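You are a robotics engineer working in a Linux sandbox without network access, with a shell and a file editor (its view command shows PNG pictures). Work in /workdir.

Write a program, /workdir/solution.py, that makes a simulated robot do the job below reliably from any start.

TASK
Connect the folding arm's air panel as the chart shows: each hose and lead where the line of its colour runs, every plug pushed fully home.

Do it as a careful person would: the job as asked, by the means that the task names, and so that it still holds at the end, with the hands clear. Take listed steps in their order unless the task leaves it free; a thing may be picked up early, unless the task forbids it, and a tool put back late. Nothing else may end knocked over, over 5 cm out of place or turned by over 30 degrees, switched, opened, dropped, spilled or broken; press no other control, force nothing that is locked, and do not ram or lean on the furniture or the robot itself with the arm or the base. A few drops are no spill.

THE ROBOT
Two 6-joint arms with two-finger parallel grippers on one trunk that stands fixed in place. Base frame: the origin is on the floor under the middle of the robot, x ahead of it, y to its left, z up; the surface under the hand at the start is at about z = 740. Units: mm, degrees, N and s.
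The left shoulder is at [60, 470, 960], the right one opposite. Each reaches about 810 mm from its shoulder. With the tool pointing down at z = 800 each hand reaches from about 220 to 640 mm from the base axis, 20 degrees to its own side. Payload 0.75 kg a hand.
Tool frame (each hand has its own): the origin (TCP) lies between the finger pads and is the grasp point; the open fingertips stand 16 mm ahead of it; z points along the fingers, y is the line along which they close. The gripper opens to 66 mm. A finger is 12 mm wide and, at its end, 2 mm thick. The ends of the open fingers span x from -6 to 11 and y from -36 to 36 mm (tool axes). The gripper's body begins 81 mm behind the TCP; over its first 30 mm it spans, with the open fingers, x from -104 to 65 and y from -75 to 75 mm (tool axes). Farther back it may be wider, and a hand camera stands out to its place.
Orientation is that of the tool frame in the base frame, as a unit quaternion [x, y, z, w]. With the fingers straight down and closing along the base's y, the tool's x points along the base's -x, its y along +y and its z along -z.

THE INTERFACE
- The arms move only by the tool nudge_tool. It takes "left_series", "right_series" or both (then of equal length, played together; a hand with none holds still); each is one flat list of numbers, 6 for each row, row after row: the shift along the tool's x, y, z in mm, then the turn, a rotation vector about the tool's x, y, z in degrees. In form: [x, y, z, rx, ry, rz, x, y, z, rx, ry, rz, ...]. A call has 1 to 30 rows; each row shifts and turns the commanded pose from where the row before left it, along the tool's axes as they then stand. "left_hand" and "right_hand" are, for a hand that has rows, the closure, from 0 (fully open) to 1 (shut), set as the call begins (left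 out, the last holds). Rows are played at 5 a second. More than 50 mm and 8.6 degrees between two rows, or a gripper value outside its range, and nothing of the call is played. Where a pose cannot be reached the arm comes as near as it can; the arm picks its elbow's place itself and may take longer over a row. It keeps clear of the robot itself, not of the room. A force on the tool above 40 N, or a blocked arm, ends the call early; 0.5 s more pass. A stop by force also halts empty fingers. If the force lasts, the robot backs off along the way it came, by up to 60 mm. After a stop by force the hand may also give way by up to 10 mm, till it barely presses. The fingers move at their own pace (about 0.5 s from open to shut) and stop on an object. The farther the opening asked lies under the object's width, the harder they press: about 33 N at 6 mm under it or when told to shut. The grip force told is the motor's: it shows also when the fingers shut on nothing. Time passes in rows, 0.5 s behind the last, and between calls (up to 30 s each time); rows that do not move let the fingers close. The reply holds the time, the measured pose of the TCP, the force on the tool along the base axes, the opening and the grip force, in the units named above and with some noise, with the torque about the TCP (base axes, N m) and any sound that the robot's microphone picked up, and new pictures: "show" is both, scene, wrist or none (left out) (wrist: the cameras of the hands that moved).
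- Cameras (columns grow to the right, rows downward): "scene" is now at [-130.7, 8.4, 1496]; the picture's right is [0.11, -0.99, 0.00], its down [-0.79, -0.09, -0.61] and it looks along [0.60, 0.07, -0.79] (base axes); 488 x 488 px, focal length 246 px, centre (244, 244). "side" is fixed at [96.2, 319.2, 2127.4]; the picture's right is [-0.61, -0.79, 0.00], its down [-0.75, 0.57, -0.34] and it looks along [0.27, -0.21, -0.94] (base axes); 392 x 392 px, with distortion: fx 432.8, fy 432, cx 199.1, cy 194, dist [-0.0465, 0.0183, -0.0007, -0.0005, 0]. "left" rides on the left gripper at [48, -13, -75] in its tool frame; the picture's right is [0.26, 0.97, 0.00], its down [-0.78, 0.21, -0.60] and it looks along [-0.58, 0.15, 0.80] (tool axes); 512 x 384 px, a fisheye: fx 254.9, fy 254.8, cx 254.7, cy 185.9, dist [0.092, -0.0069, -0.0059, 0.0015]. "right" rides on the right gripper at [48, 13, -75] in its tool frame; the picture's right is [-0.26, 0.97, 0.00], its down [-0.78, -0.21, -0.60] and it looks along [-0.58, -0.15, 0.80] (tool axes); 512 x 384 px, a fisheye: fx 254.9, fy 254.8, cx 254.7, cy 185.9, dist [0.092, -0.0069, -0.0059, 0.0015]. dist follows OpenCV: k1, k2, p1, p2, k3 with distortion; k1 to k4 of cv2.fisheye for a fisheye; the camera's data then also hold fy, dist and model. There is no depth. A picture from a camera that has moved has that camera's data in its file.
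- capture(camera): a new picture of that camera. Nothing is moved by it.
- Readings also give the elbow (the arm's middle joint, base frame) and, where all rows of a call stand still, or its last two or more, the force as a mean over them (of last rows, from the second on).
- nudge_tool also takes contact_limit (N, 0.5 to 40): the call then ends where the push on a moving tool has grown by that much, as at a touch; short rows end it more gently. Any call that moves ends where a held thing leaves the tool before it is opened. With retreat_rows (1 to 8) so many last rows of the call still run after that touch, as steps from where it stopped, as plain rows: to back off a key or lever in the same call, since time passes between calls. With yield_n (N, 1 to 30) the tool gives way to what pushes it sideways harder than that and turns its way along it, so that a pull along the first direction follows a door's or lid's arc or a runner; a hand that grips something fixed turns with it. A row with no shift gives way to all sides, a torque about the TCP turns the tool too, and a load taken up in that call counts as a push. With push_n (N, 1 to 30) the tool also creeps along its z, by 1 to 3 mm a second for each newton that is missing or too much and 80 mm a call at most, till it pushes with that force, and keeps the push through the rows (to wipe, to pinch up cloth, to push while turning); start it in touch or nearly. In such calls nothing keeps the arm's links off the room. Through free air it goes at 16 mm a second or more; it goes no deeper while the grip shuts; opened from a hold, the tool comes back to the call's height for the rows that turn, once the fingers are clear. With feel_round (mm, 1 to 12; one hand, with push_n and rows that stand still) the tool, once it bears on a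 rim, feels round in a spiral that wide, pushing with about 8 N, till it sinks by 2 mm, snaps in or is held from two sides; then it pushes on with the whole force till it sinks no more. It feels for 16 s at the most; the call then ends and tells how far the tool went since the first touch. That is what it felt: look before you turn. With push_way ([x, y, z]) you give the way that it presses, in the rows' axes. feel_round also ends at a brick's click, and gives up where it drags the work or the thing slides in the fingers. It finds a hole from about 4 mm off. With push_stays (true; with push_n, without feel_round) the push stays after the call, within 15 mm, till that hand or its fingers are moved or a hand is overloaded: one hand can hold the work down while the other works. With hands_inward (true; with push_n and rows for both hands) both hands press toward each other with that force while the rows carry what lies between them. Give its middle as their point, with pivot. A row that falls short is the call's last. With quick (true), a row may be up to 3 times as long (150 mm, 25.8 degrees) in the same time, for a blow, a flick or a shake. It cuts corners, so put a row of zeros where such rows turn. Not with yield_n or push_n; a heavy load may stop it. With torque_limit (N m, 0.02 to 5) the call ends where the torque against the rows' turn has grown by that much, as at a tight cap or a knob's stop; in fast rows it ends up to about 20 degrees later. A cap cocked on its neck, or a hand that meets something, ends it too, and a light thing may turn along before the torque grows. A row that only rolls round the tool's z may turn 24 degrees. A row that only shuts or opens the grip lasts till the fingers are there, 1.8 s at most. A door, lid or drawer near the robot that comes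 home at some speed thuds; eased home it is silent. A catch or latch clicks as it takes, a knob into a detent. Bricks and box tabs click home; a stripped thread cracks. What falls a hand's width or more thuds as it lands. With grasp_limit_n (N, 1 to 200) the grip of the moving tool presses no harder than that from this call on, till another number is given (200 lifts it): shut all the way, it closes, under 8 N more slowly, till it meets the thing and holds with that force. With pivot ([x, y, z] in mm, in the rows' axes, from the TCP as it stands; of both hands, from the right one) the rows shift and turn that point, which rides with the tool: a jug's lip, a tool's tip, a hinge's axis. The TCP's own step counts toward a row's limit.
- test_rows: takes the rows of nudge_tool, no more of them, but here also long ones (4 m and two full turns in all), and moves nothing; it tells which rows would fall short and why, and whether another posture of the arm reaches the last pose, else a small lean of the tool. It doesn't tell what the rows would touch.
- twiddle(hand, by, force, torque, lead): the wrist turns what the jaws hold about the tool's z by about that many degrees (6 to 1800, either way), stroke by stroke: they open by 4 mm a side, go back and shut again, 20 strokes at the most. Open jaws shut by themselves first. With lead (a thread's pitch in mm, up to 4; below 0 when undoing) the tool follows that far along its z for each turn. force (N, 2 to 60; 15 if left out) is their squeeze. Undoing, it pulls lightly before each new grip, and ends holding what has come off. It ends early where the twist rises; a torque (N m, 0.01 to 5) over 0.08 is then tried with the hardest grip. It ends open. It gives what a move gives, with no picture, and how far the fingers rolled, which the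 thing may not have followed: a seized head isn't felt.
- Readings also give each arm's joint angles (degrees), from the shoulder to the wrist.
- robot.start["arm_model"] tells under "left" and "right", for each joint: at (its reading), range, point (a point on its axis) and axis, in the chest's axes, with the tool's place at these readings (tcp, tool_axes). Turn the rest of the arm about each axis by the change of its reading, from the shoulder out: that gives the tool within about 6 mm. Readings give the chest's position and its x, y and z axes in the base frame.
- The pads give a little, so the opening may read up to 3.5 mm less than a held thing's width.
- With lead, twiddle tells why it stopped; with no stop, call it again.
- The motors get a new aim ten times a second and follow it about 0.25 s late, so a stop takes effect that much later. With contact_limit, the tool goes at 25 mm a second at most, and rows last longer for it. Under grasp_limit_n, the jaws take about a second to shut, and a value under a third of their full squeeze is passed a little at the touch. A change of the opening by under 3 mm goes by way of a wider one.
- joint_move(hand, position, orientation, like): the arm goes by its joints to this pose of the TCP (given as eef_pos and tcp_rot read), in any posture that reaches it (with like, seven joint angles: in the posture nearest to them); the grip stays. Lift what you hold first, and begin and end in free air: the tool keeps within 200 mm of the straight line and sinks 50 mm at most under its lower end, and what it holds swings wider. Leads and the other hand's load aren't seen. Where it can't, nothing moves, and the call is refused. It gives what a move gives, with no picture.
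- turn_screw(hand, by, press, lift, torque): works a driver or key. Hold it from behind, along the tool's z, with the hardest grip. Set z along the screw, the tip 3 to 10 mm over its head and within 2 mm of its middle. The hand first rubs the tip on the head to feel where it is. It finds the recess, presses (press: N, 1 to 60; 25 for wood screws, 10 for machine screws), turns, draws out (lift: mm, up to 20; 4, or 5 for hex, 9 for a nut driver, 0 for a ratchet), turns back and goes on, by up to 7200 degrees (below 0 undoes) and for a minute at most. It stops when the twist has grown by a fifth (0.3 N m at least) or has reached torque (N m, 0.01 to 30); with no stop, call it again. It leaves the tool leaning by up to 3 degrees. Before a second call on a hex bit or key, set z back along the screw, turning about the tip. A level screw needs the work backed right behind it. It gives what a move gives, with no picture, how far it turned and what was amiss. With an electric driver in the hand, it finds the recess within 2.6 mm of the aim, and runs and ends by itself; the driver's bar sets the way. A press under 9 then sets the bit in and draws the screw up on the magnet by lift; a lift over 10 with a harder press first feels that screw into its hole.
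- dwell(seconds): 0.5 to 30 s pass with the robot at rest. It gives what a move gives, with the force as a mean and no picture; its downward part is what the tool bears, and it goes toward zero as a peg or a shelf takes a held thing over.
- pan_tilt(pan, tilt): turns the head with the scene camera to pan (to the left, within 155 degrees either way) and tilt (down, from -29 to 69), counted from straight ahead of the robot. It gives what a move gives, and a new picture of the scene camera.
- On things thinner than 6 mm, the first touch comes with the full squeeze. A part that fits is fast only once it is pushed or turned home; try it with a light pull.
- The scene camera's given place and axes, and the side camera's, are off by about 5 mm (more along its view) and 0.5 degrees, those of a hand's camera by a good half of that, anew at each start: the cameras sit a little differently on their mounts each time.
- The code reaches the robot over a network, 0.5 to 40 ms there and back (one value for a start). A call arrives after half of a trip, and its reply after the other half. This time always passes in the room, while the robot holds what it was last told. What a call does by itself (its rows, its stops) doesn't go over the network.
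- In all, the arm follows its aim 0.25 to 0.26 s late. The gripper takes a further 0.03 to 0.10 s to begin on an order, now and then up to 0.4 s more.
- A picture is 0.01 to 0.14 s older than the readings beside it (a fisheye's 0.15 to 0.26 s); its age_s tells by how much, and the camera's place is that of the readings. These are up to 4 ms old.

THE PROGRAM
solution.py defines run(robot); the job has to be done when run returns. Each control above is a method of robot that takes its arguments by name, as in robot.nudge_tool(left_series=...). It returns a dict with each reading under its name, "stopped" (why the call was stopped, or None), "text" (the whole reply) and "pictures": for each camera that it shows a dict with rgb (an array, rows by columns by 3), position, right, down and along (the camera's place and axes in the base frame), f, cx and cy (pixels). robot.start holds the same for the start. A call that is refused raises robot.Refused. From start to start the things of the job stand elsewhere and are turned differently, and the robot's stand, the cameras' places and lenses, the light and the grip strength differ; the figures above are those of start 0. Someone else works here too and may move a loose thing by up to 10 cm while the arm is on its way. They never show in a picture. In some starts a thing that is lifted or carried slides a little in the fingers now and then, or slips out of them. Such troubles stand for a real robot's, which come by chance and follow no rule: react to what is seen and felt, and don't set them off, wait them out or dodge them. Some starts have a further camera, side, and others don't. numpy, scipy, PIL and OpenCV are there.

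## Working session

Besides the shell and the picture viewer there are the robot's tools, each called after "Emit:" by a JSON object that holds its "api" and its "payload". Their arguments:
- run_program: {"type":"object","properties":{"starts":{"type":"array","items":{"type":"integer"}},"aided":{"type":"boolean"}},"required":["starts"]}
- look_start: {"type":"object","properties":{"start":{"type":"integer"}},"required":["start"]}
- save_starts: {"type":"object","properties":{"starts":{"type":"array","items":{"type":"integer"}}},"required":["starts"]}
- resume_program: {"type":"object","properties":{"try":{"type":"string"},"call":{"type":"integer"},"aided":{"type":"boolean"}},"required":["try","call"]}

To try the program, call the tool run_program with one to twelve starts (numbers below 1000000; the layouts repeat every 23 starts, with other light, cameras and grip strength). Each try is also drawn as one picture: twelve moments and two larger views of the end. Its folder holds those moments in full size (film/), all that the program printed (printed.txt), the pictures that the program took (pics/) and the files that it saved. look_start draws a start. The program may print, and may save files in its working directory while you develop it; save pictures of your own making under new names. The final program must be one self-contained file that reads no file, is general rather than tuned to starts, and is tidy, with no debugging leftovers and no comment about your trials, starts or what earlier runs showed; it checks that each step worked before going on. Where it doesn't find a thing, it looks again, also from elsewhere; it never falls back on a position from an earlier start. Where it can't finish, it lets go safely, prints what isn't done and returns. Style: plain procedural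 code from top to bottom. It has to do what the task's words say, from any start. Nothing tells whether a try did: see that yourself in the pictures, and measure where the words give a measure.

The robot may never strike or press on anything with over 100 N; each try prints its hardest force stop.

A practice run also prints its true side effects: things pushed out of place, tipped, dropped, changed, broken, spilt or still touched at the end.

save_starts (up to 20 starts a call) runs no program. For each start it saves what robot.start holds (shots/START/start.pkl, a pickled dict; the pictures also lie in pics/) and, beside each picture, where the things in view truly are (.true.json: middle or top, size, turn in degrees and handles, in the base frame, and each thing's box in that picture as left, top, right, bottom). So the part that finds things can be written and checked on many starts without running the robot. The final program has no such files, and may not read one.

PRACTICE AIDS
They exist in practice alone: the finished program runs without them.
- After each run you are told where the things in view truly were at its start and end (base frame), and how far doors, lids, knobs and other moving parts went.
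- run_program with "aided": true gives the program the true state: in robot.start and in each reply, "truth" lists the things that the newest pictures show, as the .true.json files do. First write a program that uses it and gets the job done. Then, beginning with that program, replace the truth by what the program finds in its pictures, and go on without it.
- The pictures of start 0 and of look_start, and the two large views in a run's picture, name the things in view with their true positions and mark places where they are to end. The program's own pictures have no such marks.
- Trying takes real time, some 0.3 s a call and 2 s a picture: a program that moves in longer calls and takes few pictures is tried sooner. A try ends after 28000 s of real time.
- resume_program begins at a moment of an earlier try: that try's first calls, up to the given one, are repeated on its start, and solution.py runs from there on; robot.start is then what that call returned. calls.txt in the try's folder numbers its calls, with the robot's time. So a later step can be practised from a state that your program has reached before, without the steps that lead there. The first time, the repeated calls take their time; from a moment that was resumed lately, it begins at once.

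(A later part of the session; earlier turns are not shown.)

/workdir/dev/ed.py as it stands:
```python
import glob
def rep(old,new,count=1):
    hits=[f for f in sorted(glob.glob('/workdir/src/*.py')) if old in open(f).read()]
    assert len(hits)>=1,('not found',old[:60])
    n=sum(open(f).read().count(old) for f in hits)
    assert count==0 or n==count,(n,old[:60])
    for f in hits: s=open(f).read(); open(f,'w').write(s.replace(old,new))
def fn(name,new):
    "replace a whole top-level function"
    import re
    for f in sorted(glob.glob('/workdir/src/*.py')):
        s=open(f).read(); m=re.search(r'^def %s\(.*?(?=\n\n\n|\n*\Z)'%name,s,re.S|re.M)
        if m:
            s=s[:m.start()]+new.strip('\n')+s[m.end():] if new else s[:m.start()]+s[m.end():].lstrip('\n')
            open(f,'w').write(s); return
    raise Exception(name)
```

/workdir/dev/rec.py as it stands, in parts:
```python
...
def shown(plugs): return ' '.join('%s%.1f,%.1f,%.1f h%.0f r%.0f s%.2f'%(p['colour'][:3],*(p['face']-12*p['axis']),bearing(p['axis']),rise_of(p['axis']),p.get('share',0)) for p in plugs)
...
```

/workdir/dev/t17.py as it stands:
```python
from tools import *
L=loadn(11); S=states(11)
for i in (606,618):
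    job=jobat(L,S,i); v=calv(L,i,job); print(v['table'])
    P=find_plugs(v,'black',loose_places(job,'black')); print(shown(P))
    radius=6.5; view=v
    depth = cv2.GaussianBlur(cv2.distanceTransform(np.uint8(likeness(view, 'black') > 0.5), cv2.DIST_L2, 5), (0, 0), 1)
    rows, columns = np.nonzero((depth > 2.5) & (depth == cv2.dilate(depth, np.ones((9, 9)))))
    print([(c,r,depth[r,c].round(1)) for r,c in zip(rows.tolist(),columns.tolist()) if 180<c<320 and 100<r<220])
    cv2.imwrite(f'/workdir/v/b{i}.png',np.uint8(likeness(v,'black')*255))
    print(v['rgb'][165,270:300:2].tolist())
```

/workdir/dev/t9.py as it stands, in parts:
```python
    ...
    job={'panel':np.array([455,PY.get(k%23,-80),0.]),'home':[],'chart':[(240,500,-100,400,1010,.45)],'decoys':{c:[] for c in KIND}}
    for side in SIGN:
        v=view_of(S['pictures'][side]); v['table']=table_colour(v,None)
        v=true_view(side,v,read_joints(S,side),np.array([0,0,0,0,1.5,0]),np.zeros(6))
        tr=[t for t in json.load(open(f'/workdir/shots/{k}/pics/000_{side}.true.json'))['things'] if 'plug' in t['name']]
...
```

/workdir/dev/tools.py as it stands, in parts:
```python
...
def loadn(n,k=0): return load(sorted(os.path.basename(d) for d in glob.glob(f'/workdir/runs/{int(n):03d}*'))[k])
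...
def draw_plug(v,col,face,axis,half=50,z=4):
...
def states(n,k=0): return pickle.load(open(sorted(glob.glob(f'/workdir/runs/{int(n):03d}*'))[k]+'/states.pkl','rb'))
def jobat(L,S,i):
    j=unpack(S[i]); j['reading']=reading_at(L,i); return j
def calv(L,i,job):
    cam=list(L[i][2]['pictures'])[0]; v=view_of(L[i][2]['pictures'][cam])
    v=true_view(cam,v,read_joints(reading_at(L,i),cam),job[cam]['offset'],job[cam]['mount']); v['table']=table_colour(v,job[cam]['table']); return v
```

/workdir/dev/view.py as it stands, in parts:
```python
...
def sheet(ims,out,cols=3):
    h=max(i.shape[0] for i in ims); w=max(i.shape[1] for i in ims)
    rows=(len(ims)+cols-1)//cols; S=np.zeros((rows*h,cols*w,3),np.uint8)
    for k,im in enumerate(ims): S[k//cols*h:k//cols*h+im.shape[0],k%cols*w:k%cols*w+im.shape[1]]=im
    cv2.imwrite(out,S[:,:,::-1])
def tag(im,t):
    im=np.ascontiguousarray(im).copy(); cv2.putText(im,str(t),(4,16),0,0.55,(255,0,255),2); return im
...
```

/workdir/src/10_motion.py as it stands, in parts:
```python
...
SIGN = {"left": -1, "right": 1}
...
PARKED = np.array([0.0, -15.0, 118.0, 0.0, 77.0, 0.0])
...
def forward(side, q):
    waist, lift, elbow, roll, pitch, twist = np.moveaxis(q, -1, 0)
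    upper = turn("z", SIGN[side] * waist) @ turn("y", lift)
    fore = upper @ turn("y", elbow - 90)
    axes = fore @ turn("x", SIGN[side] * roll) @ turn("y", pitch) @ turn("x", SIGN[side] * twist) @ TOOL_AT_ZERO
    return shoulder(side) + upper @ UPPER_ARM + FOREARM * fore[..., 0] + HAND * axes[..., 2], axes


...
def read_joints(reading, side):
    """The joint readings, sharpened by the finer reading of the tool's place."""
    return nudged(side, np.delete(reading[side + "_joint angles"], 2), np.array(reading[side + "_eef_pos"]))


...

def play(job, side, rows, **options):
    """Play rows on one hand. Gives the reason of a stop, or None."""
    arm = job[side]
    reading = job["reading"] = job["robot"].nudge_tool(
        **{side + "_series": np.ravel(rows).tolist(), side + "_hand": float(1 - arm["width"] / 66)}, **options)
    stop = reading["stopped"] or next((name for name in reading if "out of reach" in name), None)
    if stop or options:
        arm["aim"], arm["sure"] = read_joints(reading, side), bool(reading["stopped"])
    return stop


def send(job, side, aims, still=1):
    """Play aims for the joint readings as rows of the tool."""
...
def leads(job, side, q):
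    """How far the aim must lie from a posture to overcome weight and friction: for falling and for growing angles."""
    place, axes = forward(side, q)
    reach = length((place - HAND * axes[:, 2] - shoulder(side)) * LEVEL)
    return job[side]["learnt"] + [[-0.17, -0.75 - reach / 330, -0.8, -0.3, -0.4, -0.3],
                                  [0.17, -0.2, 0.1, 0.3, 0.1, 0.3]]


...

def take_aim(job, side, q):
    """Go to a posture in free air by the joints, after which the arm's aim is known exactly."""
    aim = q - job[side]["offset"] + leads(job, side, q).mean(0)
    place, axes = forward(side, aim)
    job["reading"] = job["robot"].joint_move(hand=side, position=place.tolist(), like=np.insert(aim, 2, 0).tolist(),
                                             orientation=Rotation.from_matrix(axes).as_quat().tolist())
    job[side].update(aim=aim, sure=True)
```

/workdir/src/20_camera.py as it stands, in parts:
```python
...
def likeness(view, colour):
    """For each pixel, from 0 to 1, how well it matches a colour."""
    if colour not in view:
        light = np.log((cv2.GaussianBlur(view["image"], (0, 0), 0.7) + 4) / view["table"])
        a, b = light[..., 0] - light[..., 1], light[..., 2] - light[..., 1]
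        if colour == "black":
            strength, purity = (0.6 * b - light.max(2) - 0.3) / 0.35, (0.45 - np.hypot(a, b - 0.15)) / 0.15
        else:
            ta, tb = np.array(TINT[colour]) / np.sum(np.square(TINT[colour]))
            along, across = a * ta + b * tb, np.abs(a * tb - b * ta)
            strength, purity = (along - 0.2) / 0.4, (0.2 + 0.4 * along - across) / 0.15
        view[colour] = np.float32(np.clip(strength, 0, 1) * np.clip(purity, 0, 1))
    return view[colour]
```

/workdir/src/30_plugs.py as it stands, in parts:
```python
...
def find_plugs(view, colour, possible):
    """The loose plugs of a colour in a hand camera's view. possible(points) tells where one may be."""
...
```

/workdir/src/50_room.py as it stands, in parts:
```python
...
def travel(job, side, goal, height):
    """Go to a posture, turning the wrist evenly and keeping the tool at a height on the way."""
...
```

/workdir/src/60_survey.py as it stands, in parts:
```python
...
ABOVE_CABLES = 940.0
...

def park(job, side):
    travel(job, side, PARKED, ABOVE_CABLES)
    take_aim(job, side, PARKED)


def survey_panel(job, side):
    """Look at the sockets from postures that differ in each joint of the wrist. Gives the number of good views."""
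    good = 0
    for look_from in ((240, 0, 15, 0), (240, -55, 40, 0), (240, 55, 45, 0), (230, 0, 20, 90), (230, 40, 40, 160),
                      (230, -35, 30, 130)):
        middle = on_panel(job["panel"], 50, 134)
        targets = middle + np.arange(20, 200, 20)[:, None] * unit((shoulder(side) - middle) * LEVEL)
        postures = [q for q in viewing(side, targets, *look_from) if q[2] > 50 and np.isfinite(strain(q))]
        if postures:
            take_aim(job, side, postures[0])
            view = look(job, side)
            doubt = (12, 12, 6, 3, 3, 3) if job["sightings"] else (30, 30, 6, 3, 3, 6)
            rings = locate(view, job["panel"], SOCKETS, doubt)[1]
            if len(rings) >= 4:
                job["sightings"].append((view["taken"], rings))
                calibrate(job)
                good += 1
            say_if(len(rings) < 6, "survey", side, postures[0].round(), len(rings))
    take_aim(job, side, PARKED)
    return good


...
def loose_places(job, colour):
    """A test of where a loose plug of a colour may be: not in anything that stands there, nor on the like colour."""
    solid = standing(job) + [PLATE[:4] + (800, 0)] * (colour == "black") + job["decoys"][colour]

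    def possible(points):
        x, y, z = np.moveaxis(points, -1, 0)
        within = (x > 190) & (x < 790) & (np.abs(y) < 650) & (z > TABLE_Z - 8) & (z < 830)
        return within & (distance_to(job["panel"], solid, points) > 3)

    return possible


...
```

```bash
cd /workdir; mkdir -p old/v3; cp src/*.py old/v3/; cd dev; cat > e1.py <<'E'
from ed import *
fn('play','''
def play(job, side, rows, **options):
    """Play rows on one hand. Gives the reason of a stop, or None."""
    arm = job[side]
    reading = job["reading"] = job["robot"].nudge_tool(
        **{side + "_series": np.ravel(rows).tolist(), side + "_hand": float(1 - arm["width"] / 66)}, **options)
    job["heard"] += str(reading.get("heard", ""))
    stop = reading["stopped"] or next((name for name in reading if "out of reach" in name), None)
    if stop:
        arm.update(aim=read_joints(reading, side), sure=False)
    return stop
''')
fn('take_aim','''
def take_aim(job, side, q):
    """Go to a posture in free air by the joints, after which the arm's aim is known exactly. Tells whether it could."""
    aim = q - job[side]["offset"] + leads(job, side, q).mean(0)
    place, axes = forward(side, aim)
    try:
        job["reading"] = job["robot"].joint_move(hand=side, position=place.tolist(), like=np.insert(aim, 2, 0).tolist(),
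                                                 orientation=Rotation.from_matrix(axes).as_quat().tolist())
    except job["robot"].Refused:
        return False
    job[side].update(aim=aim, sure=not job["reading"]["stopped"])
    return True
''')
rep('''def park(job, side):
    travel(job, side, PARKED, ABOVE_CABLES)
    take_aim(job, side, PARKED)''','''def swing_to(job, side, q):
    if not take_aim(job, side, q):
        travel(job, side, q, ABOVE_CABLES)


def park(job, side):
    travel(job, side, PARKED, ABOVE_CABLES)
    take_aim(job, side, PARKED)''')
rep('''            take_aim(job, side, postures[0])''','''            swing_to(job, side, postures[0])''')
rep('''    take_aim(job, side, PARKED)
    return good''','''    swing_to(job, side, PARKED)
    return good''')
rep('''    for side in SIGN:
        take_aim(job, side, PARKED)
    for pan''','''    for side in SIGN:
        swing_to(job, side, PARKED)
    for pan''')
rep('''(0.6 * b - light.max(2) - 0.3) / 0.35,''','''(0.6 * b - light.max(2) - 0.4) / 0.65,''')
rep(''' + job["decoys"][colour]''','')
E
python3 e1.py; python3 t17.py | cut -c1-200; cat t9.py
```

```text
[185.78 168.21 149.06]
bla588.4,-192.2,747.3 h107 r-0 s0.65
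[(288, 170, np.float32(11.3)), (290, 182, np.float32(11.1))]
[[123, 109, 94], [124, 110, 98], [120, 109, 100], [57, 51, 48], [52, 49, 50], [70, 66, 68], [72, 70, 72], [66, 63, 65], [53, 49, 52], [49, 43, 45], [41, 37, 39], [43, 38, 38], [41, 36, 36], [66, 60, 5
[185.15 166.99 147.73]
bla634.3,-179.6,745.9 h107 r0 s0.70
[(287, 127, np.float32(12.3)), (291, 142, np.float32(12.2)), (213, 148, np.float32(14.7)), (216, 158, np.float32(14.5)), (301, 190, np.float32(2.9)), (305, 214, np.float32(3.3))]
[[145, 131, 113], [145, 131, 113], [145, 127, 114], [133, 117, 104], [123, 110, 94], [116, 105, 89], [107, 95, 82], [98, 87, 77], [98, 87, 77], [79, 71, 66], [35, 33, 29], [37, 33, 35], [39, 38, 37], 
from tools import *
import json,time
T=0;ims=[];stat={c:[0,0,0] for c in KIND}
PY={0:-35,20:-35,15:-178,21:-178,22:-178}
for k in range(40):
    S=pickle.load(open(f'/workdir/shots/{k}/start.pkl','rb'))
    job={'panel':np.array([455,PY.get(k%23,-80),0.]),'home':[],'chart':[(240,500,-100,400,1010,.45)],'decoys':{c:[] for c in KIND}}
    for side in SIGN:
        v=view_of(S['pictures'][side]); v['table']=table_colour(v,None)
        v=true_view(side,v,read_joints(S,side),np.array([0,0,0,0,1.5,0]),np.zeros(6))
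        tr=[t for t in json.load(open(f'/workdir/shots/{k}/pics/000_{side}.true.json'))['things'] if 'plug' in t['name']]
        im=v['rgb'].copy(); flag=False
        for col in KIND:
            t0=time.time(); P=find_plugs(v,col,loose_places(job,col)); T+=time.time()-t0
            mine=[t for t in tr if t['name'].startswith(col)]; used=set()
            for p in P:
                u=project(v,middle_of(p)); hit=[n for n,t in enumerate(mine) if 'box' in t and t['box'][0]-6<u[0]<t['box'][2]+6 and t['box'][1]-6<u[1]<t['box'][3]+6]
                used|=set(hit); good=bool(hit) and p['axis'][1]*np.sign(60-middle_of(p)[1])>0
                stat[col][0 if good else 1]+=1; flag|=not good
                cv2.arrowedLine(im,tuple(u.astype(int).tolist()),tuple(project(v,p['face']+25*p['axis']).astype(int).tolist()),(0,255,255) if good else (255,0,255),1+(not good))
            for n,t in enumerate(mine):
                if n not in used and 'box' in t:
                    stat[col][2]+=1; b=t['box']; cv2.rectangle(im,(b[0]-2,b[1]-2),(b[2]+2,b[3]+2),(255,0,0),1)
        if flag: ims.append(tag(im,f'{k}{side[0]}'))
print(stat,T/400,len(ims)); sheet(ims[:9],'/workdir/v/s.png',3)
```

```bash
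cd /workdir/dev; cat > t17.py <<'E'
from tools import *
L=loadn(11); S=states(11); ims=[]
for i in (604,606,610,618,622,642):
    job=jobat(L,S,i); v=calv(L,i,job)
    P=find_plugs(v,'black',loose_places(job,'black')); print(i,shown(P))
    for p in P[:1]:
        a=draw_plug(v,'black',p['face'],p['axis'],half=45,z=4)
        b=draw_plug(dict(v,rgb=np.uint8(255*likeness(v,'black'))[...,None].repeat(3,2)),'black',p['face'],p['axis'],half=45,z=4)
        ims+=[tag(a,i),b]
sheet(ims,'/workdir/v/s.png',4)
E
python3 t17.py
```

```text
604 bla632.2,-182.1,747.4 h107 r-0 s1.00 bla586.2,-195.5,747.9 h107 r-0 s1.00
606 bla588.4,-192.2,747.3 h107 r-0 s0.65
610 bla588.3,-192.5,747.4 h106 r-0 s0.65
618 bla634.3,-179.6,745.9 h107 r0 s0.70
622 bla634.6,-179.6,745.8 h107 r0 s0.60
642 bla636.3,-179.1,745.3 h107 r0 s0.82
```

View /workdir/v/s.png

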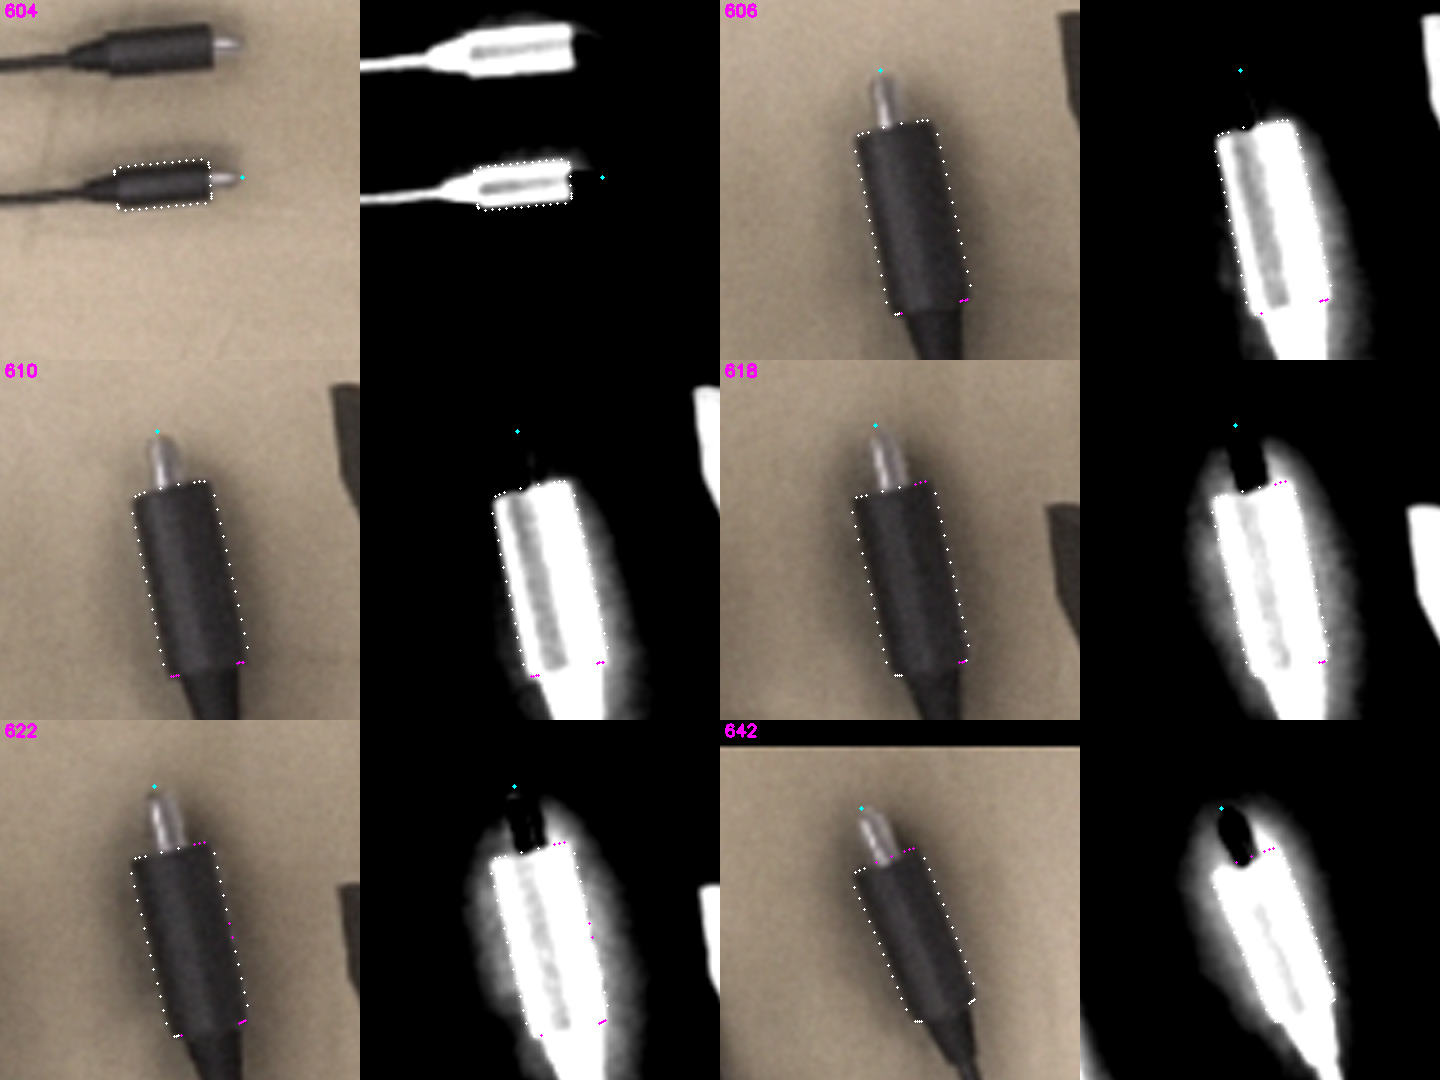

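```bash
cd /workdir/dev; python3 - <<'E'
from ed import *
rep('''(0.6 * b - light.max(2) - 0.4) / 0.65,''','''(1.5 * (b - a) - light[..., 2] - 0.7) / 0.6,''')
E
python3 t17.py; sed -i "s/,'decoys':{c:\[\] for c in KIND}//" t9.py; cp ../v/s.png ../v/s2.png; python3 t9.py
```

```text
604 bla586.2,-195.5,747.8 h107 r-0 s0.97 bla632.2,-182.1,747.4 h107 r-0 s0.93
606 bla588.3,-192.5,747.9 h107 r-0 s0.72
610 bla588.2,-192.8,748.1 h106 r-1 s0.62
618 bla634.3,-179.6,745.8 h107 r0 s0.85 bla587.6,-193.5,745.8 h107 r0 s0.78
622 bla634.5,-179.7,745.9 h107 r0 s0.78 bla588.0,-194.2,742.8 h105 r-31 s0.62
642 bla636.2,-179.1,745.5 h107 r0 s0.80
{'red': [75, 0, 58], 'green': [76, 0, 66], 'blue': [89, 0, 71], 'yellow': [35, 4, 59], 'black': [0, 3, 124]} 0.06433533191680908 7
```

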